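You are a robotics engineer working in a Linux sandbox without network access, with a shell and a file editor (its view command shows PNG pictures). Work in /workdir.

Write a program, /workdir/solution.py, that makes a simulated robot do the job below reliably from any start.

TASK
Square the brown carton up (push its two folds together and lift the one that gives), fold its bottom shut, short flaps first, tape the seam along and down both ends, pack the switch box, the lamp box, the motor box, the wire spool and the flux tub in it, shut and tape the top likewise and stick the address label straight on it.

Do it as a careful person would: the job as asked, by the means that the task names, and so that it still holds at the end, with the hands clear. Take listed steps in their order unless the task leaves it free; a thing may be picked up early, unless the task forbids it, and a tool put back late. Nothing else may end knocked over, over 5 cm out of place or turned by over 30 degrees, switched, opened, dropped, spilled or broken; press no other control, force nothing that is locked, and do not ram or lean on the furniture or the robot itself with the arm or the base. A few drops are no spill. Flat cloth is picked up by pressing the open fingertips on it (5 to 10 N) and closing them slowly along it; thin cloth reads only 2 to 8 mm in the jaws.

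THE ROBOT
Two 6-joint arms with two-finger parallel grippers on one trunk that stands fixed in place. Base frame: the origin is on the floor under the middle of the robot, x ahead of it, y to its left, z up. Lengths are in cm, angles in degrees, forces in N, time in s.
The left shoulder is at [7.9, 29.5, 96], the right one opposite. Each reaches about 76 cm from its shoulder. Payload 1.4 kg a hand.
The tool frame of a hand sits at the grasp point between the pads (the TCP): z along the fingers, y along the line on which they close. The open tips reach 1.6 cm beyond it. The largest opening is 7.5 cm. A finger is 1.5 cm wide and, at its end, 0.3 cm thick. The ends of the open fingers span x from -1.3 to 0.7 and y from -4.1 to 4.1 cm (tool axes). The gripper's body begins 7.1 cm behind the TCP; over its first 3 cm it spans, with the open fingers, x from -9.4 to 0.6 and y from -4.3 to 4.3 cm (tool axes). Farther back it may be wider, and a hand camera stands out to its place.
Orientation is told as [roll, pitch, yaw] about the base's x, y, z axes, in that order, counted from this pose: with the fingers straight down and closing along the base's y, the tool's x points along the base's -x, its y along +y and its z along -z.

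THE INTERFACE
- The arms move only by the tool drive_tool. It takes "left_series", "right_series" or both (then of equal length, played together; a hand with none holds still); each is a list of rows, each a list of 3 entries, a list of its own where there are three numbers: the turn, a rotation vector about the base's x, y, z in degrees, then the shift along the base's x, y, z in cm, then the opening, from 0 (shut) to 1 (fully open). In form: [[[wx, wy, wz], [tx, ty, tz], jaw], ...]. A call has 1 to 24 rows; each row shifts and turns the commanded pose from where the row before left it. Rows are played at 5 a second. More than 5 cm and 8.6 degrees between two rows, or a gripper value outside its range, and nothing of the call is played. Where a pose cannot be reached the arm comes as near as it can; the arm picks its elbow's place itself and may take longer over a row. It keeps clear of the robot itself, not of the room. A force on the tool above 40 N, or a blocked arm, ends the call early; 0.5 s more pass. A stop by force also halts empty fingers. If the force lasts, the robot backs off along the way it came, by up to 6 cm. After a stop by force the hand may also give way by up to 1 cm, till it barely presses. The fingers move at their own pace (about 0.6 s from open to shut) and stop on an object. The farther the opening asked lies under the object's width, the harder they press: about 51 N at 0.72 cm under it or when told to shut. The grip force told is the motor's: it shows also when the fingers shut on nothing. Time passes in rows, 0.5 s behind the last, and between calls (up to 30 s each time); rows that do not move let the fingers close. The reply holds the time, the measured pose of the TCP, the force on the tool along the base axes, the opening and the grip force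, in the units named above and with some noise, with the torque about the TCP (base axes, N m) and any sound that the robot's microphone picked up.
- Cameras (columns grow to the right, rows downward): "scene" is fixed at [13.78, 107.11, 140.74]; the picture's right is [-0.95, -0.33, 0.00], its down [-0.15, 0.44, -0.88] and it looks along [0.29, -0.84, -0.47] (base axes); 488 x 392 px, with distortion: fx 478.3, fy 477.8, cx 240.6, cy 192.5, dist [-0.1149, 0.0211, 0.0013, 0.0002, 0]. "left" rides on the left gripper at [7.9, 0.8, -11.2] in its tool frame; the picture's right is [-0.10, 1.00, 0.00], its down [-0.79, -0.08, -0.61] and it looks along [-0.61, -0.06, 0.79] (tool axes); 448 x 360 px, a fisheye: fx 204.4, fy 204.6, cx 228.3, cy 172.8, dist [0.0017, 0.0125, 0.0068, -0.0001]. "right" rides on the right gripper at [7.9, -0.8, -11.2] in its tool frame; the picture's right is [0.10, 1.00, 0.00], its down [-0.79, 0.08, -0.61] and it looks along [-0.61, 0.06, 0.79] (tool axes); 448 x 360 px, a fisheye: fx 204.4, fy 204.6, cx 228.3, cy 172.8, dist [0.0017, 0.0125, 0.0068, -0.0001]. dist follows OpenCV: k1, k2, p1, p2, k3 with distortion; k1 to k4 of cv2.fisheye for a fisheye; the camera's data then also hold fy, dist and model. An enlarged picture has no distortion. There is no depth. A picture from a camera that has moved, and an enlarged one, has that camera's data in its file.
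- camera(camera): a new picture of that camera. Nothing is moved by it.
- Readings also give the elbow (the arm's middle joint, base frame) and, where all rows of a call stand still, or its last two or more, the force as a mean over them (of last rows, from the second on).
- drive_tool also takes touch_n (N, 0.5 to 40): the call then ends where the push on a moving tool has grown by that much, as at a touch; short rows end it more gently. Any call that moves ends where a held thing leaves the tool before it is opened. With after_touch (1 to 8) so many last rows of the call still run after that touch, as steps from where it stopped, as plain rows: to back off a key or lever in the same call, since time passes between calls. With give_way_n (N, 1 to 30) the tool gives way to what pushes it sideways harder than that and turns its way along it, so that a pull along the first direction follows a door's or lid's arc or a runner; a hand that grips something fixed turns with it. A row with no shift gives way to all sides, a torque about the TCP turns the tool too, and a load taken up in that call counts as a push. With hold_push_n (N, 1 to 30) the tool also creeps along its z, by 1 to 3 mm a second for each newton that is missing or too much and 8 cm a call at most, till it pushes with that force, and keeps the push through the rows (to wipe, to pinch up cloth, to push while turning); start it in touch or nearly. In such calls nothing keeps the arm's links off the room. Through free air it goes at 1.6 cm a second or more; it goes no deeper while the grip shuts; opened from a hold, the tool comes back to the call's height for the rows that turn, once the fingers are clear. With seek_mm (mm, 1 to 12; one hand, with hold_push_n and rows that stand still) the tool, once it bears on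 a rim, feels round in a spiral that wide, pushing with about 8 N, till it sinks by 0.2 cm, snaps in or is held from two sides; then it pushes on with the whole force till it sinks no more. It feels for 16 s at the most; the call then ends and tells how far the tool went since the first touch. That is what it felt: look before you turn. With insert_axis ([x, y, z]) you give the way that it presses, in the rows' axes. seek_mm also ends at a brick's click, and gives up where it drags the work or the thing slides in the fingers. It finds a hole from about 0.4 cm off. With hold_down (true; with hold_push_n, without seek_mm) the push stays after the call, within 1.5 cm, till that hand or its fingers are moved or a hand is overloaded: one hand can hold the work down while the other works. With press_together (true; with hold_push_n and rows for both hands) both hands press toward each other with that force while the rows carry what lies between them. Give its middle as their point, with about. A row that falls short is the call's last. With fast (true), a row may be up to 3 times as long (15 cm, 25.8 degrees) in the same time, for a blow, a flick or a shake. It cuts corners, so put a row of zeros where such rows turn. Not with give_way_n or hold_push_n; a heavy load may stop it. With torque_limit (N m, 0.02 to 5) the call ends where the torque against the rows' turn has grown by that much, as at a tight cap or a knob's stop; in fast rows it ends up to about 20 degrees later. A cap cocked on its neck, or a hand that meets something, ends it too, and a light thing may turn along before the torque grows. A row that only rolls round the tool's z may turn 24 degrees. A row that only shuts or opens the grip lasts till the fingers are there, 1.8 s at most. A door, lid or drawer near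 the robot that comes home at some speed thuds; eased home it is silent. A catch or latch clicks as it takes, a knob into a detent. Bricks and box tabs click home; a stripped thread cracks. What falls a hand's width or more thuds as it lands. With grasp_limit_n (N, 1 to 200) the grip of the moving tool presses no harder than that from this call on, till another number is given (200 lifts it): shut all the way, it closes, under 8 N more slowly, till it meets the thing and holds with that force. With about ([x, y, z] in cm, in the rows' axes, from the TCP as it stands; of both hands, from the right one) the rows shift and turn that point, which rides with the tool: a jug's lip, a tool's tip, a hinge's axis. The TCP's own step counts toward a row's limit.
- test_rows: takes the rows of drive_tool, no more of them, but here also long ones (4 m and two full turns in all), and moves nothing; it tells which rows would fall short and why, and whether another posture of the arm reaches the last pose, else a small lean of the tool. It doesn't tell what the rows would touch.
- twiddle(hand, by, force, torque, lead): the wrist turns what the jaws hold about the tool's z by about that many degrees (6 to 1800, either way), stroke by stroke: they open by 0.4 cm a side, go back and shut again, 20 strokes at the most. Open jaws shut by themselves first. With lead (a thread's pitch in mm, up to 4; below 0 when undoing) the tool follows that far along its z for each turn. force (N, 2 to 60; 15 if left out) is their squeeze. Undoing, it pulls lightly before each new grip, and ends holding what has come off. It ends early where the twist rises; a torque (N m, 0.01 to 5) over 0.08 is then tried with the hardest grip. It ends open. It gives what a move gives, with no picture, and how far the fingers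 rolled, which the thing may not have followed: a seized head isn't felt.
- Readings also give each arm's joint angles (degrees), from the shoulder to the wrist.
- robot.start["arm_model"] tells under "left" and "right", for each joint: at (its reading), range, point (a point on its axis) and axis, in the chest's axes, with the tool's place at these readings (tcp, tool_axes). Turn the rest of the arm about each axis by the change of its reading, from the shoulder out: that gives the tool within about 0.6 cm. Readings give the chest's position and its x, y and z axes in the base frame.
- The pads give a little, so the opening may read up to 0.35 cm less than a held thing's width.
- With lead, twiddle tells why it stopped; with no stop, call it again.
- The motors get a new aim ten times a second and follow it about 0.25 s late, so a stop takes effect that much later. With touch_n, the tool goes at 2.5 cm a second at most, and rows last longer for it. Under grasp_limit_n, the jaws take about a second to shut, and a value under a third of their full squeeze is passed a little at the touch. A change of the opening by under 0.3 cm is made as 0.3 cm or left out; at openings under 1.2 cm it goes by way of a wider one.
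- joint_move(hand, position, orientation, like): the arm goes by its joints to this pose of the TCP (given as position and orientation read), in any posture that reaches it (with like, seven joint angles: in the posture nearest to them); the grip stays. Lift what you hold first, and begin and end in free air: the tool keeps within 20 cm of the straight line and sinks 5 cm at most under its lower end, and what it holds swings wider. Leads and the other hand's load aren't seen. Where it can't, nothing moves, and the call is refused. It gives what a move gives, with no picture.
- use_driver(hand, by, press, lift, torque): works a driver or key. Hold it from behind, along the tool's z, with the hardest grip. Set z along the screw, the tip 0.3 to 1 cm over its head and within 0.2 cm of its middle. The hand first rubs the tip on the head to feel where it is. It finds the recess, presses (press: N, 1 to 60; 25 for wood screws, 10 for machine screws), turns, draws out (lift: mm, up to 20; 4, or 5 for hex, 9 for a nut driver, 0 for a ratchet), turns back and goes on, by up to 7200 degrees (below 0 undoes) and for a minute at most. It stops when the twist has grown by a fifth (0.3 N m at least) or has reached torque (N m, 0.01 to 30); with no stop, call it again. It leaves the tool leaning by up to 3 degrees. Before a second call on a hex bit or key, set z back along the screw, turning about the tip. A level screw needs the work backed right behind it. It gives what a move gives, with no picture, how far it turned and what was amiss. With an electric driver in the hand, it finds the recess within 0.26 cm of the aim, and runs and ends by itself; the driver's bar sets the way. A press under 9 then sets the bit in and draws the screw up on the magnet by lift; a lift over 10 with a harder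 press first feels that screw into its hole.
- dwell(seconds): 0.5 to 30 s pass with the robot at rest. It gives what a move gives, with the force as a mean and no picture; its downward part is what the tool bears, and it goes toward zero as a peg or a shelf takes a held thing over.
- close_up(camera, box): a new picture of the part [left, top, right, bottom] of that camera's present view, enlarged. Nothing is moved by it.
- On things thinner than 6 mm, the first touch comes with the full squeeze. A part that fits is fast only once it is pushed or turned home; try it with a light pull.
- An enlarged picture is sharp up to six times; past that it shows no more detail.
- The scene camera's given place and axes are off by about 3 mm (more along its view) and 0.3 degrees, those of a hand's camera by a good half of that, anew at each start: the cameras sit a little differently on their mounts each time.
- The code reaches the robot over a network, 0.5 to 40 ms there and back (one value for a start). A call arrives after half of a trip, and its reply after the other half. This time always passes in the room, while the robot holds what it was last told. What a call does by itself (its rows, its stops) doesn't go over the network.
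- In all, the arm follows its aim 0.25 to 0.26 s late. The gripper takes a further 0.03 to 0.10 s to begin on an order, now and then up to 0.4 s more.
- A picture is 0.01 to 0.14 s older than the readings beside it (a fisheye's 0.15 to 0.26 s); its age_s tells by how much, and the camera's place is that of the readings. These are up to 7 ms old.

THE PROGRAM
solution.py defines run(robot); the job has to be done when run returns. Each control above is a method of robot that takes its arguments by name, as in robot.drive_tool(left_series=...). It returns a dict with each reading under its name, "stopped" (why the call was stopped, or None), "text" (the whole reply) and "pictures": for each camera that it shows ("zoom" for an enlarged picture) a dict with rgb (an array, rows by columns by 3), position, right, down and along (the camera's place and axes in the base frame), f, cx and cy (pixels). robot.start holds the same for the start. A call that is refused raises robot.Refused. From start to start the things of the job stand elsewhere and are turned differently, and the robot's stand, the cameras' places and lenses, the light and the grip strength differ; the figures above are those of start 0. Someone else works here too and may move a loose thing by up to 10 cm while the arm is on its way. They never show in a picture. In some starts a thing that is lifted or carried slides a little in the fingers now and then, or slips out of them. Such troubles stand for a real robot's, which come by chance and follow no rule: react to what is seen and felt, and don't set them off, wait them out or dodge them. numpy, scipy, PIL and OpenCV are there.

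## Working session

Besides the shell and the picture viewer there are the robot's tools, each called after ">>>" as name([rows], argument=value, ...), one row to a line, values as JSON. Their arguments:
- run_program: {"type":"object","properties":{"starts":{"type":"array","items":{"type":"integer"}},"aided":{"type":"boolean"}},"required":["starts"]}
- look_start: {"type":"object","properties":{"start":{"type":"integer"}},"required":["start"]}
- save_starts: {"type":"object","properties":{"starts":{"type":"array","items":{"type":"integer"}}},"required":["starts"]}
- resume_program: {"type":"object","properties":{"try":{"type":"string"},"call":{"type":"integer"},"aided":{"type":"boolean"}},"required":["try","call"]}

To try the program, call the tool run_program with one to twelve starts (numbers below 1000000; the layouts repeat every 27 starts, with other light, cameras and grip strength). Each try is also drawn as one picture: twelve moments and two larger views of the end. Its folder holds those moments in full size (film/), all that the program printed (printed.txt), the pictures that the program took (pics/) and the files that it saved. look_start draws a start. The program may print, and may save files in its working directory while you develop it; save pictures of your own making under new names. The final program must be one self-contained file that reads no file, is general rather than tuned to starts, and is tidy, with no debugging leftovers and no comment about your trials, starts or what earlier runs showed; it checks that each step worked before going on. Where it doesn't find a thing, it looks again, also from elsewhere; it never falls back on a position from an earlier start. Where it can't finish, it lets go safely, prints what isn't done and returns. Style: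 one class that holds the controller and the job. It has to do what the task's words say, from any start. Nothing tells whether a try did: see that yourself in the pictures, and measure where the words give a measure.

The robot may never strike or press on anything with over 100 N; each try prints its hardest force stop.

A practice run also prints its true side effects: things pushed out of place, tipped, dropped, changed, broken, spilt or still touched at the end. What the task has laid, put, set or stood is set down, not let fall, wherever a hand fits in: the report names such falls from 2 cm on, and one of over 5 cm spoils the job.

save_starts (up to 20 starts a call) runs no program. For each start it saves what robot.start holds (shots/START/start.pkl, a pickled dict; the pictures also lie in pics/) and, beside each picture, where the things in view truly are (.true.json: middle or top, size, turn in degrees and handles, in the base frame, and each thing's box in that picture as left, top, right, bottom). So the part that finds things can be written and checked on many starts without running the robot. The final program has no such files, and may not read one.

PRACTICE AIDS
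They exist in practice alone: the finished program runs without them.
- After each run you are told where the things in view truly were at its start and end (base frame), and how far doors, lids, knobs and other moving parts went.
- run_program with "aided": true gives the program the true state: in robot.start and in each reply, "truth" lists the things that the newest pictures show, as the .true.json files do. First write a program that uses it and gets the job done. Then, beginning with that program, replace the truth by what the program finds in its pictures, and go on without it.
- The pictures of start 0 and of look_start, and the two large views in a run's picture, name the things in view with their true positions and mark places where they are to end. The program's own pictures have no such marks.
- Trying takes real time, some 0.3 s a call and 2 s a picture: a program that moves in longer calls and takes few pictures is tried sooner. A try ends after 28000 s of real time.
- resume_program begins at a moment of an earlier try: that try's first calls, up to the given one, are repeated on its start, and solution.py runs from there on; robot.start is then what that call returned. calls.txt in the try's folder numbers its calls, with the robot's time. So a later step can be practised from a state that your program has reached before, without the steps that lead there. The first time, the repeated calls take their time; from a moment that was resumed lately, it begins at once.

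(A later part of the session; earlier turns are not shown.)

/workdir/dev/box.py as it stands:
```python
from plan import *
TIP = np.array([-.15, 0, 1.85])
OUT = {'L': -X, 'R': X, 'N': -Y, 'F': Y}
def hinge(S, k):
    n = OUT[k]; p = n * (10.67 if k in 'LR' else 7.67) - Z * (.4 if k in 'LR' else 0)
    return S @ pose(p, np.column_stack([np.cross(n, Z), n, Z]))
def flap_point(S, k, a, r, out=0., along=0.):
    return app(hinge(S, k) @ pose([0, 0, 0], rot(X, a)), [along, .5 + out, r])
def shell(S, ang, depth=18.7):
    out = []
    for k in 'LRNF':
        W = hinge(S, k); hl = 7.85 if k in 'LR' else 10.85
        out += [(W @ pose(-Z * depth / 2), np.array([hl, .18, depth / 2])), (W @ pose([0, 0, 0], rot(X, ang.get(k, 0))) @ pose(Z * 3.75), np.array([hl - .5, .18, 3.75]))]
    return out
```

```bash
cd /workdir; ls; wc -l dev/*.py; cat dev/job.py
```

```text
dev
gun1.pkl
lay.py
lock
m.png
mont.py
pics
runs
shots
solution.py
start0
state
t.py
t10.py
t11.py
t12.py
t13.py
t2.py
t9.py
  168 dev/base.py
  100 dev/bot.py
   14 dev/box.py
  377 dev/job.py
   49 dev/pack.py
   84 dev/plan.py
   49 dev/sfm.py
  104 dev/tbot.py
  945 total
from tbot import *
def parts(b): return {t['name'].replace('brown carton','').strip(): t for t in b.now.get('truth', []) if t['name'].startswith('brown carton')}
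def shear(b):
    w = [180 - v['now'] if 'back' in k else v['now'] for k, v in parts(b).items() if k.endswith('wall')]
    return w[0] if w else 90.0
def carton(b):
    """true pose of the wall box: x to the right wall, y to the front wall, z to the top"""
    t = parts(b); th = np.radians(shear(b)); A = []; B = []; s = np.array([np.cos(th), -np.sin(th), 0]) * 7.5
    mid = {'front': -s + Y * .17, 'back': s - Y * .17, 'left': -X * 10.67, 'right': X * 10.67}
    for k, v in t.items():
        w = k.split()
        if k == '': A.append(mid['front']); B.append(v['centre'])
        elif k.endswith('wall'):
            A.append(mid[w[0]]); B.append(v['centre'])
        elif k.endswith('flap'):
            A.append(mid[w[0]] + Z * (5.6 if w[0] in ('front', 'back') else 5.2) * (1 if w[1] == 'top' else -1)); B.append(v['pivot'])
    A = np.array(A); B = np.array(B); R = Rot.align_vectors(B - B.mean(0), A - A.mean(0))[0].as_matrix()
    T = pose(B.mean(0) - R @ A.mean(0), R); e = np.abs(app(T, A) - B).max()
    if e > .3 or len(A) < 4: print('carton fit', len(A), e)
    return T
def report(b, tag=''):
    try:
        C = carton(b); s = '%s x%s z%s' % (C[:3, 3].round(1), C[:3, 0].round(2), C[:3, 2].round(2))
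    except Exception as e: s = '?'
    print('#%d' % b.n, tag, s, 'w%.0f' % shear(b), ' '.join('%s=%.0f' % (''.join(w[0] for w in k.split()[:2]), v['now']) for k, v in sorted(parts(b).items()) if k.endswith('flap')), b.now['stopped'] or '', *sounds(b))
TIP = np.array([-.15, 0, 1.85])
def side_pose(h, p, al, phi, yaw):
    sg = SIDE[h]; a = np.radians(al); z = np.array([0, -sg * np.sin(a), -np.cos(a)]); x = np.array([0, -sg * np.cos(a), np.sin(a)])
    return tip(p, rot(Z, yaw) @ rot(Y, phi) @ np.column_stack([x, np.cross(z, x), z]), (.3, 0, 1.85))
def tumble(b, goal, F=6, up=1.0):
    C = carton(b); ax = C[:3, 0] * np.sign(C[1, 0]); yaw = np.degrees(np.arctan2(ax[1], ax[0])) - 90; c = C[:3, 3]
    def low(R): return max(np.abs(R[2, 1]) * 7.85 + np.abs(R[2, 2]) * e for e in [5.95 if (closed and R[2, 2] > 0) else 13.1])
    closed = all(v['now'] > 70 for k, v in parts(b).items() if 'bottom' in k)
    def hands(s, gap, f, lift=0):
        yw = yaw * (1 - s); R = rot(Z, yw) @ rot(Y, 90 * s) @ rot(Z, -yaw); Rc = R @ C[:3, :3]
        p = np.r_[c[:2] * (1 - s) + np.array(goal) * s, 74 + low(Rc) + lift] + R @ Z * up; a = R @ ax
        L = side_pose('left', p + a * (10.85 + gap), 48, -62 + 90 * s, yw)
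        Rr = tip(p - a * (10.85 + gap), rot(Z, yw) @ rot(Y, -50 + 55 * s) @ rpy(40, 0, 0), TIP)
        return loaded('left', L, -a * f, p + a * 10.85), loaded('right', Rr, a * f, p - a * 10.85)
    def go(*ks, **kw):
        w = [hands(*k) for k in ks]; b.mv(left=[a for a, _ in w], right=[a for _, a in w], verbose=False, **kw)
    L, R = hands(0, 3, 0); b.sw(left=shifted(L, [0, 3, 8]), right=shifted(R, [0, -3, 8]), jaws={'left': .85, 'right': 0}, verbose=False)
    go((0, 2.5, 0)); report(b, 'beside')
    go((0, 0, 0), (0, 0, F), step=1, hold=1); report(b, 'squeezed'); b.show()
    go(*[(s, 0, F, 1.2) for s in np.linspace(0, .5, 7)], step=1.5, turn=4); report(b, 'half'); b.see(c, 55)
    go(*[(s, 0, F, 1.2) for s in np.linspace(.5, 1, 7)[1:]], step=1.5, turn=4); report(b, 'turned')
    go((1, 0, F, -.5), step=.7, hold=1); report(b, 'down'); b.show()
    go((1, 0, 0, -.3), (1, 3, 0), step=1); report(b, 'free')
    L, R = hands(1, 5, 0); b.mv(left=shifted(L, [-3, 0, 6]), right=shifted(R, [-3, 0, 6]), verbose=False)
def pivot(b, at, way, F=7, roll=58, loud=True):
    """squeeze the short walls at (forward, up) from the middle; way: list of (dx, z, pitch)"""
    C = carton(b); ax = C[:3, 0] * np.sign(C[1, 0]); yaw = np.degrees(np.arctan2(ax[1], ax[0])) - 90; c = C[:3, 3]; f = rot(Z, yaw) @ X
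    p0 = c + f * at[0] + Z * at[1]
    def hands(p, pitch, gap, F):
        out = []
        for h in H:
            sg = SIDE[h]; q = p + ax * sg * (10.85 + gap)
            out.append(loaded(h, tip(q, rot(Z, yaw) @ rot(Y, pitch) @ rpy(-sg * roll, 0, 0), TIP), -sg * ax * F + Z * .5 * (F > 0), q))
        return out
    def go(*ks, **kw):
        w = [hands(*k) for k in ks]; b.mv(left=[a for a, _ in w], right=[a for _, a in w], verbose=False, **kw)
    def tell(tag):
        report(b, tag)
        if loud: print('      tips', *[app(inv(carton(b)), app(b.tat(h), TIP)).round(1) for h in H])
    pt = way[0][2]; L, R = hands(p0, pt, 3, 0); b.sw(left=shifted(L, [0, 0, 8]), right=shifted(R, [0, 0, 8]), jaws={'left': 0, 'right': 0}, verbose=False)
    go((p0, pt, 2.5, 0)); go((p0, pt, 0, 0), (p0, pt, 0, F), step=1); tell('squeezed')
    for dx, z, pt in way:
        p = np.r_[(p0 + f * dx)[:2], 74 + z]; go((p, pt, 0, F), step=1.2, turn=4); tell('%.0f %.1f' % (dx, z))
    go((p, pt, 0, 0), (p, pt, 3, 0), step=1); tell('free')
    go((p + Z * 5 - f * 3, pt - 10, 7, 0))
def stand(b, goal, yaw1=45, length=13.1):
    """pinch the upper long flap of the lying carton and stand it up"""
    C = carton(b); ax = C[:3, 0] * np.sign(C[1, 0]); yaw = np.degrees(np.arctan2(ax[1], ax[0])) - 90; c = C[:3, 3]
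    K = pose([c[0], c[1], 74 + 7.85], rot(Z, yaw)); R = tool(rot(Z, -28) @ X, Z); P = np.array([-11, -1, 7.67])
    g = lambda dn, back=0: pose(P - rot(Y, dn) @ X * back, rot(Y, dn) @ R)
    transit(b, 'right', pose([34, -24, 96], rpy(0, -20, 0))); transit(b, 'left', K @ g(22, 6), jaw=.7)
    b.mv(left=K @ g(22), step=1.5, verbose=False); report(b, 'at flap'); b.show(hands=['left']); b.grip('left', 0); report(b, 'pinched')
    def at(s, lift):
        Rr = rot(Z, yaw + (yaw1 - yaw) * s) @ rot(Y, 90 * s); z = 74 + 7.85 * np.cos(np.radians(90 * s)) + length * np.sin(np.radians(90 * s)) + lift
        return pose(np.r_[c[:2] + (np.array(goal) - c[:2]) * s, z], Rr) @ g(22 * (1 - s))
    for a in (0, .33, .66):
        b.mv(left=[at(s, 3 * s) for s in np.linspace(a, a + .34, 5)[1:]], verbose=False); report(b, 'lift %.1f' % a)
    b.see([goal[0], goal[1], 88], 55)
    b.mv(left=at(1, 0), step=.7, hold=1); report(b, 'down'); b.grip('left', .7, verbose=False); report(b, 'open')
    T = b.tcmd('left'); b.mv(left=shifted(T, -T[:3, 2] * 6), verbose=False); report(b, 'off')
from plan import *
def plates(b):
    """boxes of the carton's walls and flaps, from the truth"""
    C = carton(b); t = parts(b); th = np.radians(shear(b)); s = np.array([np.cos(th), -np.sin(th), 0]); out = []
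    for name, mid, along, hl in (('front', -s * 7.67, X, 10.85), ('back', s * 7.67, -X, 10.85), ('left', -X * 10.67, -s, 7.85), ('right', X * 10.67, s, 7.85)):
        n = np.cross(Z, along); W = C @ pose(mid, np.column_stack([along, n, Z])); out.append((W, np.array([hl, .18, 5.6])))
        for end, e in (('top', 1), ('bottom', -1)):
            k = '%s %s flap' % (name, end); a = b.truth.get('brown carton ' + k, {}).get('now', 0)
            out.append((W @ pose(Z * e * (5.6 if hl > 10 else 5.2), rot(X, e * a)) @ pose(Z * e * 3.75), np.array([hl - .6, .18, 3.75])))
    return out
def scene_boxes(b):
    out = list(FIXED)
    for n, up in (('order tray', 4.3), ('blue tape gun', 5.9), ('label feeder', 7.6)):
        if n in b.truth and not (n == 'blue tape gun' and getattr(b, 'gun', None) is not None):
            t = b.truth[n]; out.append((pose([t['centre'][0], t['centre'][1], 74], rot(Z, t['yaw'])), np.array([t['size'][0] / 2, t['size'][1] / 2, up])))
    return out
GUN_BALLS = np.array([(x, -1.85, 0, 1.8) for x in (-14, -11, -8, -5, -2)] + [(3.6 + 2.4 * np.cos(a), .95 + 2.4 * np.sin(a), z, 3) for a in np.arange(6) * 1.047 for z in (0,)] + [(x, y, z, 1.4) for x, y in ((14.1, -5), (12.5, -3.3), (10, -3.5)) for z in (-1.6, 1.4)])
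def my_balls(b, h):
    B = hand_balls(h, b.jaw[h] * 7.5)
    if h == 'right' and getattr(b, 'gun', None) is not None: B = np.vstack([B, np.c_[app(inv(b.gun), GUN_BALLS[:, :3]), GUN_BALLS[:, 3]]])
    return B
def gap_of(b, h, boxes=None):
    o = H[1 - H.index(h)]; other = hull(o, ik(o, b.tat(o))[0], my_balls(b, o)); boxes = scene_boxes(b) + (plates(b) if boxes is None else boxes); B = my_balls(b, h)
    return lambda Q: gaps(h, Q, B, boxes, other)
def transit(b, h, T, jaw=None, boxes=None, wrap=None):
    if jaw is not None: b.jaw[h] = jaw
    a = ik(h, b.tat(h))[0]; q, m = ik(h, T); gap = gap_of(b, h, boxes); t0 = time.time()
    way = route(h, a, q, gap) if m > 0 else None
    if way is None: raise RuntimeError('no route %s margin %.0f q %s gaps %s' % (h, m, q.round(0), gap(np.array([a, q]))))
    poses = [chain(h, p + (r - p) * s)[1] for p, r in zip(way, way[1:]) for s in np.linspace(0, 1, int(np.abs(r - p).max() / 4) + 2)[1:]]
    b.mv(**{h: [wrap(P) for P in poses] if wrap else poses}, step=4.5, turn=8, verbose=False)
    if len(way) > 2: print('   route', h, len(way), '%.1fs' % (time.time() - t0))
def rim(b):
    """frame at the middle of the upper rim: x along the seam to the right end, z up; the names of the flaps at -x, +x, -y, +y; their hinge frames"""
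    C = carton(b); e = np.sign(C[2, 2]); x = C[:3, 0] * np.sign(C[0, 0] - C[1, 0]); x = unit(x * [1, 1, 0]); S = pose(C[:3, 3] + Z * 5.6, np.column_stack([x, np.cross(Z, x), Z]))
    th = np.radians(shear(b)); s = np.array([np.cos(th), -np.sin(th), 0]); F = {}
    for name, mid, along in (('front', -s * 7.67, X), ('back', s * 7.67, -X), ('left', -X * 10.67, -s), ('right', X * 10.67, s)):
        p = app(C, mid) + Z * (5.6 if name in ('front', 'back') else 5.2); n = C[:3, :3] @ np.cross(Z, along); n = unit(n * np.sign(n @ (p - C[:3, 3])) * [1, 1, 0]); l = app(inv(S), p)
        key = ('L' if l[0] < 0 else 'R') if name in ('left', 'right') else ('N' if l[1] < 0 else 'F')
        F[key] = ('brown carton %s %s flap' % (name, 'top' if e > 0 else 'bottom'), p - n * .17, n)
    return S, F
def on_flap(F, a, r, out=0.):
    t = np.radians(a); _, p, n = F
    return p + r * (Z * np.cos(t) - n * np.sin(t)) + (.35 + out) * (n * np.cos(t) + Z * np.sin(t))
def with_angles(b, **kw):
    """boxes of the carton with these flaps at these angles, a little further in"""
    S, F = rim(b); keep = {k: b.truth.get(F[k][0], {}) for k in kw}
    for k, a in kw.items(): b.truth[F[k][0]] = {'now': a}
    out = plates(b)
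    for k in kw: b.truth[F[k][0]] = keep[k]
    return out
def free_gap(b, h, boxes, w=0, other=False):
    B = hand_balls(h, w); B = B[B[:, 2] < 0]; boxes = scene_boxes(b) + boxes; o = H[1 - H.index(h)]
    O = hull(o, ik(o, b.tat(o))[0], my_balls(b, o)) if other else None
    return lambda Q: gaps(h, Q, B, boxes, O)
def fold_pair(b, keys, upto, r=6.0, steps=(20, 40, 60)):
    S, F = rim(b); R = {}
    for h, k in zip(H, keys):
        an = [0, upto / 2, upto]; n = F[k][2]
        R[h] = choose(h, [on_flap(F[k], a, r, 2 * (a == 0)) for a in an], [free_gap(b, h, with_angles(b, **{j: a + 12 for j in keys})) for a in an], like=lambda Rs: -3 * np.abs(Rs[:, :, 2] @ n + .45))
    for h, k in zip(H, keys): transit(b, h, tip(on_flap(F[k], 0, r, 2.5), R[h], TIP), jaw=0)
    def go(an):
        b.mv(**{h: [tip(on_flap(F[k], a, r, .3), R[h], TIP) for a in an] for h, k in zip(H, keys)}, step=1, verbose=False)
    a0 = 0
    for a in list(steps) + [upto]:
        go(np.linspace(a0, a, 3)); a0 = a; report(b, 'fold %d' % a); print('      ', *[b.F(h) for h in H], *[(app(b.tat(h), TIP) - on_flap(F[k], a, r, .3)).round(1) for h, k in zip(H, keys)])
    b.see(S[:3, 3], 45)
    go(np.linspace(upto, 20, 8)); report(b, 'back')
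    b.mv(**{h: shifted(b.tcmd(h), F[k][2] * 4 + Z * 2) for h, k in zip(H, keys)}, verbose=False); report(b, 'off')
def fold_one(b, h, k, steps, r=6.0, rs=None, lean=-.3):
    S, F = rim(b); n = F[k][2]; upto = steps[-1]; an = [0, upto / 2, upto]
    R = choose(h, [on_flap(F[k], a, r, 2 * (a == 0)) for a in an], [free_gap(b, h, with_angles(b, **{k: a + 12}), other=True) for a in an], like=lambda Rs: -2 * np.abs(Rs[:, :, 2] @ n - lean))
    transit(b, h, tip(on_flap(F[k], 0, r, 2.5), R, TIP), jaw=0)
    def go(an):
        b.mv(**{h: [tip(on_flap(F[k], a, r, 0), R, TIP) for a in an]}, step=1, verbose=False)
    a0 = 0
    for a in steps:
        go(np.linspace(a0, a, 3)); a0 = a; report(b, 'fold %d' % a); print('      ', b.F(h), (app(b.tat(h), TIP) - on_flap(F[k], a, r, 0)).round(1))
    b.see(S[:3, 3], 45)
    go(np.linspace(upto, 60, 5)); report(b, 'back')
    b.mv(**{h: shifted(b.tcmd(h), -R[:, 2] * 4 + Z * 4)}, verbose=False); report(b, 'off'); b.see(S[:3, 3], 45); report(b, 'off')
def lean_pose(n, lam, side=0):
    """fingers pointing inward and down, flare inward"""
    l = np.radians(lam); z = -n * np.sin(l) - Z * np.cos(l); x = n * np.cos(l) - Z * np.sin(l)
    return rot(n, side) @ np.column_stack([x, np.cross(z, x), z])
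def flap_normal(F, a):
    t = np.radians(a); return F[2] * np.cos(t) + Z * np.sin(t)
def fold_both(b, keys, Rs, steps, r=6.0, f=2.5):
    S, F = rim(b); RR = dict(zip(H, Rs)); R = lambda h, a: blend(pose(Z, RR[h][0]), pose(Z, RR[h][1]), np.clip((a - 30) / 60, 0, 1))[:3, :3]
    for h, k in zip(H, keys):
        print(h, [(round(float(gap_of(b, h, with_angles(b, **{k: a + 15}))(ik(h, tip(on_flap(F[k], a, r, 1), R(h, a), TIP))[0])), 1), round(ik(h, tip(on_flap(F[k], a, r), R(h, a), TIP))[1])) for a in (0, 45, 90, 110)])
    for h, k in zip(H, keys): transit(b, h, tip(on_flap(F[k], 0, r, 2), R(h, 0), TIP), jaw=0)
    def go(an, f):
        b.mv(**{h: [loaded(h, tip(on_flap(F[k], a, r), R(h, a), TIP), -f * flap_normal(F[k], a), on_flap(F[k], a, r)) for a in an] for h, k in zip(H, keys)}, step=1, verbose=False)
    a0 = 0; go([0], 0); report(b, 'touch')
    for a in steps:
        go(np.linspace(a0, a, 3), f); a0 = a; report(b, 'fold %d' % a); print('      ', *[b.F(h) for h in H], *[(app(b.tat(h), TIP) - on_flap(F[k], a, r)).round(1) for h, k in zip(H, keys)])
    b.see(S[:3, 3], 45)
    go(np.linspace(a0, 60, 5), 0); report(b, 'back')
    b.mv(**{h: shifted(b.tcmd(h), -R(h, 0)[:, 2] * 5) for h, k in zip(H, keys)}, verbose=False); report(b, 'off'); b.see(S[:3, 3], 45); report(b, 'off')
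def zx(z, x):
    z = unit(z); y = unit(np.cross(z, x)); return np.column_stack([np.cross(y, z), y, z])
import box
from box import hinge, flap_point, shell
def turned(R0, R1, s): return rmat(np.clip(s, 0, 1) * rvec(R1 @ R0.T)) @ R0
def tip_at(b, h): return app(b.tat(h), TIP)
def fold(b, S, spec, angles_, r=6.2, f=2., most=7., say=True):
    """spec: hand -> (flap, along, orientation(a))"""
    bias = {h: np.array([0, -f, 0.]) for h in spec}; a0 = angles_[0]
    for a in angles_[1:]:
        def at(h, a):
            k, along, R = spec[h]; p = flap_point(S, k, a, r, 0, along); W = hinge(S, k)[:3, :3] @ rot(X, a)
            return loaded(h, tip(p, R(a), TIP), W @ bias[h], p)
        b.mv(**{h: [at(h, x) for x in np.linspace(a0, a, 3)[1:]] for h in spec}, step=1, verbose=False); a0 = a; txt = ''
        for h, (k, along, R) in spec.items():
            e = (hinge(S, k)[:3, :3] @ rot(X, a)).T @ (flap_point(S, k, a, r, 0, along) - tip_at(b, h))
            bias[h] = np.clip(bias[h] + 1.6 * e, [-3, -most, -3], [3, 1, 3]); txt += ' %s e%s f%s' % (h[0], e.round(1), bias[h].round(1))
        if say: report(b, 'fold %d' % a); print('       ', txt)
def ready(b, S, spec, a=0, r=6.2, out=2):
    for h, (k, along, R) in spec.items(): transit(b, h, tip(flap_point(S, k, a, r, out, along), R(a), TIP), jaw=0)
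def keyed(S, keys, zxs):
    K = [S[:3, :3] @ zx(*k) for k in zxs]
    def R(a):
        s = np.interp(a, keys, range(len(keys))); i = min(int(s), len(keys) - 2); return turned(K[i], K[i + 1], s - i)
    return R
SHORT = {'left': [([0.73, 0.08, -0.67], [-0.68, -0.01, -0.74]), ([0.63, -0.02, -0.77], [-0.77, 0.01, -0.63]), ([0.12, -0.18, -0.98], [-0.99, 0.1, -0.14])],
         'right': [([-0.17, 0.62, -0.77], [0.08, -0.8, -0.6]), ([-0.45, 0.45, -0.77], [0.1, -0.86, -0.5]), ([-0.05, 0.28, -0.95], [0.83, -0.5, -0.2])]}
def fold2(b, S, spec, seq, r=5.8, f=2., most=7., say=True):
    """spec: hand -> (flap, along, orientation(a)); seq: pairs of angles"""
    bias = {h: np.array([0, -f, 0.]) for h in spec}
    for p0, p1 in zip(seq, seq[1:]):
        def at(h, a):
            k, along, R = spec[h]; p = flap_point(S, k, a, r, 0, along); W = hinge(S, k)[:3, :3] @ rot(X, a)
            return loaded(h, tip(p, R(a), TIP), W @ bias[h], p)
        b.mv(**{h: [at(h, x) for x in np.linspace(a0, a, 4)[1:]] for h, a0, a in zip(spec, p0, p1)}, step=1, verbose=False); txt = ''
        for (h, (k, along, R)), a in zip(spec.items(), p1):
            e = (hinge(S, k)[:3, :3] @ rot(X, a)).T @ (flap_point(S, k, a, r, 0, along) - tip_at(b, h))
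            bias[h] = np.clip(bias[h] + 1.6 * e, [-3, -most, -3], [3, 0, 3]); txt += ' %s e%s f%s' % (h[0], e.round(1), bias[h].round(1))
        if say: report(b, 'fold %s' % (p1,)); print('       ', txt)
def take_gun(b, g):
    G = gun_pose(b); T = G @ g
    transit(b, 'right', shifted(T, [0, 0, 8]), jaw=.7); b.mv(right=T, step=1.5, verbose=False); settle(b, 'right', T)
    b.grip('right', 0, verbose=False); b.gun = inv(G) @ b.tat('right')
    b.mv(right=gun_cmd(shifted(G, [0, 0, 7]), b.gun), step=1.5, verbose=False)
def put_gun(b, G):
    g = b.gun; b.mv(right=gun_cmd(shifted(G, [0, 0, 7]), g), verbose=False); b.mv(right=G @ g, step=1, verbose=False); b.grip('right', .7, verbose=False); b.gun = None; b.rel('right', [0, 0, 8], verbose=False)
def tape_way(S, down=5.5, b0=-25, b1=58, half=10.85, top=.2):
    """roller places, the face normal and the lean along the seam, from the right end to the left"""
    out = []; e = S[:3, 0]; P = lambda x, z: app(S, [x, 0, z + top])
    for z in np.linspace(-down, 0, 4): out.append((P(half + 1.2, z), e, b0))
    for a in (30, 60): t = np.radians(a); out.append((P(half + 1.2 * np.cos(t), 1.2 * np.sin(t)), e * np.cos(t) + Z * np.sin(t), b0))
    for x in np.linspace(half, -half, 12): out.append((P(x, 1.2), Z, np.interp(-x, [-6, half - 1], [b0, b1])))
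    for a in (30, 60): t = np.radians(a); out.append((P(-half - 1.2 * np.sin(t), 1.2 * np.cos(t)), -e * np.sin(t) + Z * np.cos(t), b1))
    for z in np.linspace(0, -down, 4): out.append((P(-half - 1.2, z), -e, b1))
    return out
def hold_pose(S, x, z, lam=35): return tip(app(S, [x, 0, z]), lean_pose(-S[:3, 0], lam), TIP)
def hold_down(b, S, x=-7.5, f=13):
    transit(b, 'left', hold_pose(S, x, 7.5), jaw=.8)
    for z, w, ff in ((4.3, .8, 0), (2.5, .65, f * .4), (1, .5, f * .8), (.2, .42, f), (.2, .42, f)):
        T = hold_pose(S, x, z); b.mv(left=loaded('left', T, -Z * ff, app(T, TIP)), jaws={'left': w}, step=1, verbose=False); report(b, 'hold'); print('     ', app(inv(S), tip_at(b, 'left')), b.F('left'))
def roller_at(b): return app(b.tat('right') @ inv(b.gun), ROLLER)
def roll_to(b, x, z, be, fx=0, fz=0, step=.8, y=0):
    S = b.memo['S']; p = app(S, [x, y, z]); f = S[:3, :3] @ [fx, 0, fz]
    b.mv(right=gun_cmd(gun_at(p, -S[:3, 0], Z, be), b.gun, f), step=step, turn=4, verbose=False)
    G = inv(S) @ b.tat('right') @ inv(b.gun)
    print('#%d' % b.n, (x, z, be, fx, fz), app(G, ROLLER).round(1), 'be %.0f' % np.degrees(np.arctan2(G[0, 0], -G[2, 0])), 'ax', G[:3, 2].round(2), b.F('right'), b.now['stopped'] or '', *sounds(b))
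def flip(b, px=-2.5, pz=-4.6, F=6, way=None):
    S, _ = rim(b); K = shifted(S, -Z * 5.6); e = S[:3, 0]; n = S[:3, 1]; p0 = app(K, [px, 0, pz]); R = {}; off = {}
    slab = [(K, np.array([16, 7.85, 18]))]
    pts = [p0 + e * dx + Z * (z - (pz + 13.1)) for dx, z in way]
    for h in H:
        sg = SIDE[h]; P = [p + sg * n * 7.85 for p in [p0] + pts[::2]]; B = hand_balls(h, 0); B = B[B[:, 2] < -1]
        R[h] = choose(h, P, [lambda Q: gaps(h, Q, B, scene_boxes(b) + slab)] * len(P), like=lambda Rs: -3 * sg * Rs[:, :, 2] @ n, Rs=leanings(80, 10))
        transit(b, h, tip(P[0] + sg * n * 3, R[h], TIP), jaw=0)
    bias = {h: np.zeros(3) for h in H}
    def go(ps, gap, F, tag=''):
        b.mv(**{h: [loaded(h, tip(p + SIDE[h] * n * (8.1 + gap), R[h], TIP), -SIDE[h] * n * F + bias[h], p + SIDE[h] * n * 8.1) for p in ps] for h in H}, step=1, verbose=False)
        C = carton(b); a = np.degrees(np.arctan2(-C[:3, 2] @ e, -C[2, 2])); txt = ''
        for h in H:
            d = ps[-1] + SIDE[h] * n * 8.1 - tip_at(b, h); txt += ' e%s on%s' % ((S[:3, :3].T @ d).round(1), app(inv(C), tip_at(b, h)).round(1))
            if F: bias[h] = np.clip(bias[h] + (d - n * (d @ n)) * 1.2, -2, 2)
        print('#%d' % b.n, tag, 'angle %.0f' % a, C[:3, 3].round(1), txt, *sounds(b))
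    go([p0], .7, 0, 'near'); go([p0], 0, F / 2); go([p0], 0, F, 'squeezed')
    for p, w in zip(pts, way): go([p], 0, F, str(w))
    b.see(K[:3, 3], 50)
    go([pts[-1]], 0, 0, 'loose'); go([pts[-1]], 3, 0, 'free')
def heading(yaw, head, dn, roll):
    return tool(rot(Z, yaw + head) @ rot(Y, dn) @ X, Z) @ rot(Z, roll)
def tilt_of(b, S):
    C = carton(b); return np.degrees(np.arctan2(-C[:3, 2] @ S[:3, 1], -C[2, 2]))
def tip_over(b, F=4., foot=-9.35, dyaw=0., lead=(13.3, 16.7)):
    S, _ = rim(b); yaw = np.degrees(np.arctan2(S[1, 0], S[0, 0])); G = pose([S[0, 3], S[1, 3], 74], rot(Z, yaw))
    R = {'left': heading(yaw, -60, 26, 180), 'right': heading(yaw, 70, 42, 330)}; at = {'left': (0, lead[0]), 'right': (-15.7, lead[1])}
    def K(th): s = min(th / 48, 1); return G @ pose([0, 0, 0], rot(Z, dyaw * s)) @ pose([0, 7.85 + (foot - 7.85) * s, 0], rot(X, -th))
    def pin(h, th, gap, f):
        k = K(th); n = k[:3, 1] * SIDE[h]; p = app(k, [0, *at[h]]) + n * (.3 + gap); return loaded(h, tip(p, R[h], TIP), -n * f, p)
    def tell(tag):
        C = carton(b); print('#%d' % b.n, tag, 'tilt %.0f' % tilt_of(b, S), app(inv(G), C[:3, 3]).round(1), 'yaw %.0f' % np.degrees(np.arctan(C[1, 0] / C[0, 0])), *[app(inv(C), tip_at(b, h)).round(1) for h in H], b.now['stopped'] or '', *sounds(b))
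    for h in H: transit(b, h, pin(h, 0, 2.5, 0), jaw=0)
    b.mv(**{h: pin(h, 0, 0, 0) for h in H}, step=1, verbose=False); tell('touch')
    a0 = 0
    for a in (0, 8, 16, 24, 32, 40, 48, 54):
        b.mv(**{h: [pin(h, x, 0, F if a < 50 else 0) for x in np.linspace(a0, a, 3)[1:]] for h in H}, step=1, verbose=False); tell(a); a0 = a
    b.see(G[:3, 3] + Z * 10, 55)
    b.mv(right=shifted(b.tcmd('right'), -G[:3, 1] * 4 + Z * 4), verbose=False); tell('right off')
    for a in (60, 66, 72, 78, 84, 90):
        E = app(K(a), [0, 0, 18.7]); back = np.interp(a, [54, 84, 90], [4.5, 2, -1.5]); p = E + R['left'][:, 2] * back - Z * (.8 + .25 * back); p[2] = max(p[2], 75.6)
        b.mv(left=tip(p, R['left'], TIP), step=.8, verbose=False); tell(a); print('      ', p.round(1), tip_at(b, 'left').round(1), b.F('left'))
    b.see(G[:3, 3] + Z * 10, 55)
def upright(b, goal, yaw1, along=0, off=45, dn=22, length=5.95):
    C = carton(b); o = C[:3, 2]; yaw = np.degrees(np.arctan2(o[1], o[0])) + 90; c = C[:2, 3]; print('lying', c, yaw)
    def K(s, lift=0):
        a = 90 * s; z = 74 + 7.85 * np.cos(np.radians(a)) + length * np.sin(np.radians(a)) + lift
        return pose(np.r_[c + (np.array(goal) - c) * s, z], rot(Z, yaw + (yaw1 - yaw) * s) @ rot(X, 90 - a))
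    R = tool([np.sin(np.radians(off)), 0, -np.cos(np.radians(off))], Y); P = np.array([along, 7.67, 13.1 - 1.3])
    def g(s, back=0): Rr = rot(X, -dn * (1 - s)) @ R; return pose(P - Rr[:, 2] * back, Rr)
    transit(b, 'right', pose([34, -28, 96], rpy(0, -20, 0))); transit(b, 'left', K(0) @ g(0, 6), jaw=.7)
    b.mv(left=K(0) @ g(0), step=1.5, verbose=False); report(b, 'at flap'); b.show(hands=['left']); b.grip('left', 0); report(b, 'pinched')
    for a in (0, .33, .66):
        b.mv(left=[K(s, 2 * s) @ g(s) for s in np.linspace(a, a + .34, 5)[1:]], verbose=False); report(b, 'lift %.1f' % a)
    b.see([goal[0], goal[1], 88], 55)
    b.mv(left=K(1) @ g(1), step=.7, hold=1); report(b, 'down'); b.grip('left', .5, verbose=False); report(b, 'open')
    T = b.tcmd('left'); b.mv(left=shifted(T, -T[:3, 2] * 5), verbose=False); report(b, 'off')
def spread(b, S, upto=85, r=6.0):
    spec = {}
    for h, k in zip(H, 'LR'):
        an = [0, -upto / 2, -upto]; P = [flap_point(S, k, a, r, -1 - (a == 0)) for a in an]
        spec[h] = (k, choose(h, P, [free_gap(b, h, shell(S, {k: a - 10}, 11.1)) for a in an], like=lambda Rs: -2 * np.abs(Rs[:, 2, 2] + .85)))
        print('     in S', zx(*(S[:3, :3].T @ spec[h][1]).T[[2, 0]]).T[[2, 0]].round(2).tolist())
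    for h, (k, R) in spec.items(): transit(b, h, tip(flap_point(S, k, 0, r + 3.5, -2.5), R, TIP), jaw=0)
    b.mv(**{h: tip(flap_point(S, k, 0, r, -2), R, TIP) for h, (k, R) in spec.items()}, verbose=False)
    bias = {h: np.array([0, 2., 0]) for h in H}; a0 = 0
    for a in (0, -10, -22, -36, -52, -68, -upto):
        def at(h, a):
            k, R = spec[h]; p = flap_point(S, k, a, r, -1); return loaded(h, tip(p, R, TIP), hinge(S, k)[:3, :3] @ rot(X, a) @ bias[h], p)
        b.mv(**{h: [at(h, x) for x in np.linspace(a0, a, 4)[1:]] for h in H}, step=1, verbose=False); a0 = a; txt = ''
        for h, (k, R) in spec.items():
            e = (hinge(S, k)[:3, :3] @ rot(X, a)).T @ (flap_point(S, k, a, r, -1) - tip_at(b, h))
            bias[h] = np.clip(bias[h] + 1.6 * e, [-3, 0, -3], [3, 7, 3]); txt += ' %s e%s f%s' % (h[0], e.round(1), bias[h].round(1))
        report(b, 'spread %d' % a); print('       ', txt)
    b.see(S[:3, 3], 55)
    b.mv(**{h: [tip(flap_point(S, k, a, r, o), R, TIP) for a, o in ((-60, -1), (-35, -1.5), (-20, -3))] for h, (k, R) in spec.items()}, step=1.5, verbose=False); report(b, 'back')
    b.mv(**{h: shifted(b.tcmd(h), Z * 4) for h in H}, verbose=False); report(b, 'off')
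LONG = {'left': ('F', -2, zx([.6, -.45, -.62], [-.7, -.1, -.6])), 'right': ('N', -1, zx([.2, .7, -.7], [-.3, -.6, -.7]))}
def short_flaps(b, S, start=0):
    spec = {h: (k, 0, keyed(S, [20, 115, 160], SHORT[h])) for h, k in zip(H, 'LR')}
    if start:
        P = lambda h, d, z: tip(app(hinge(S, spec[h][0]), [0, d, z]), spec[h][2](0), TIP)
        for h in H: transit(b, h, P(h, 8, 5.3), jaw=0)
        for d, z in ((7, 4.3), (4.5, 4.5), (2.5, 5.3)): b.mv(**{h: P(h, d, z) for h in H}, step=1, verbose=False); report(b, 'gather')
    else: ready(b, S, spec, r=5.8)
    fold2(b, S, spec, [(a, a) for a in (0, 8, 18, 30, 45, 60, 78, 96, 115)] + [(115, 135), (115, 150), (115, 162), (115, 162), (115, 120), (135, 120), (150, 120), (162, 120), (162, 120), (120, 115)])
    fold2(b, S, spec, [(120, 115), (60, 60)], f=0, say=False); report(b, 'short done')
    b.mv(**{h: shifted(b.tcmd(h), -spec[h][2](60)[:, 2] * 5) for h in H}, verbose=False)
def long_flaps(b, S):
    spec = {h: (k, al, lambda a, R=R: S[:3, :3] @ R) for h, (k, al, R) in LONG.items()}
    ready(b, S, spec)
    fold2(b, S, spec, [(a, a) for a in (0, 10, 22, 36, 50, 65, 80, 92, 98, 98)], r=6, most=9)
    fold2(b, S, spec, [(96, 96), (60, 60), (30, 30)], f=0, say=False)
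    b.mv(**{h: shifted(b.tcmd(h), -spec[h][2](0)[:, 2] * 5) for h in H}, verbose=False); report(b, 'long done')
def tape(b):
    g = b.gun; b.memo['S'] = S = rim(b)[0]; u = -S[:3, 0]
    hold_down(b, S); b.memo['S'] = S = rim(b)[0]
    transit(b, 'right', gun_at(app(S, [14.5, 0, -5]), u, Z, -20) @ g, wrap=lambda P: gun_cmd(P @ inv(g), g))
    for k in ((12.6, -5.3, -20, 0, 0), (12.05, -5.3, -20, -6, 0), (12.05, -3, -20, -6, 0), (12.05, -.7, -20, -6, 0), (12.6, .6, -20, -1, 0), (12, 1.6, -20, 0, 0), (10.3, 1.5, -20, 0, -1), (10.3, 1.3, -20, 0, -7), (7, 1.3, -20, 0, -7), (4, 1.3, -20, 0, -7), (.5, 1.3, -20, 0, -7)): roll_to(b, *k)
    report(b); b.see(S[:3, 3], 40)
    T = hold_pose(S, -8, 0); b.mv(left=[T, shifted(T, Z * 3)], step=1, verbose=False); report(b, 'left up')
    b.memo['S'] = S = rim(b)[0]
    R2 = S[:3, :3] @ zx([.43, -.75, -.5], [-.77, -.6, .22]); P = lambda y, z: tip(app(S, [-1, y, z]), R2, TIP)
    transit(b, 'left', P(6.5, 3), jaw=0)
    b.mv(left=loaded('left', P(5.7, .1), -Z * 14, app(S, [-1, 5.7, 0])), step=1, verbose=False); report(b, 'hold2'); b.memo['S'] = S = rim(b)[0]
    for k in ((-2, 1.3, -5, 0, -7), (-5, 1.3, 15, 0, -7), (-8, 1.3, 30, 0, -7), (-10.2, 1.3, 45, 0, -6), (-11.2, 1.3, 48, 0, -2), (-13, 1, 50, 0, 0), (-13, -1, 52, 0, 0), (-12.1, -1, 52, 5, 0), (-12.1, -3, 52, 5, 0), (-12.1, -5.6, 52, 5, 0)): roll_to(b, *k)
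    report(b)
    for be in (44, 36, 28, 20):
        roll_to(b, -12.1, -5.6, be, 5, 0)
        if 'snap' in b.now['text']: break
    roll_to(b, -16, -5, be, 0, 0); b.mv(left=[P(5.7, .1), P(6.5, 4)], verbose=False); roll_to(b, -17, 4, be, 0, 0, step=2); report(b, 'taped'); b.see(S[:3, 3], 40)
def tape2(b):
    S = b.memo['S']
    for k in ((12.05, -.5, -20, -3, 0), (12.05, 2.0, -20, -2, 0), (9.2, 2.0, -20, 0, 0), (9.2, 1.3, -20, 0, -3), (9.2, 1.3, -20, 0, -7), (6.5, 1.3, -20, 0, -7), (4, 1.3, -20, 0, -7), (.5, 1.3, -20, 0, -7)): roll_to(b, *k)
    report(b); b.see(S[:3, 3], 40)
    T = hold_pose(S, -8, 0); b.mv(left=[T, shifted(T, Z * 3)], step=1, verbose=False); report(b, 'left up')
    b.memo['S'] = S = rim(b)[0]
    R2 = S[:3, :3] @ zx([.43, -.75, -.5], [-.77, -.6, .22]); P = lambda y, z: tip(app(S, [-1, y, z]), R2, TIP)
    transit(b, 'left', P(6.5, 3), jaw=0)
    b.mv(left=loaded('left', P(5.7, .1), -Z * 14, app(S, [-1, 5.7, 0])), step=1, verbose=False); report(b, 'hold2'); b.memo['S'] = S = rim(b)[0]
    for k in ((-2, 1.3, -5, 0, -7), (-5, 1.3, 15, 0, -7), (-8, 1.3, 30, 0, -7), (-10.2, 1.3, 45, 0, -6), (-11.2, 1.3, 48, 0, -2), (-13, 1, 50, 0, 0), (-13, -1, 52, 0, 0), (-12.1, -1, 52, 5, 0), (-12.1, -3, 52, 5, 0), (-12.1, -5.6, 52, 5, 0)): roll_to(b, *k)
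    report(b)
    for be in (44, 36, 28, 20):
        roll_to(b, -12.1, -5.6, be, 5, 0)
        if 'snap' in b.now['text']: break
    roll_to(b, -16, -5, be, 0, 0); b.mv(left=[P(5.7, .1), P(6.5, 4)], verbose=False); roll_to(b, -17, 4, be, 0, 0, step=2); report(b, 'taped'); b.see(S[:3, 3], 40)
```

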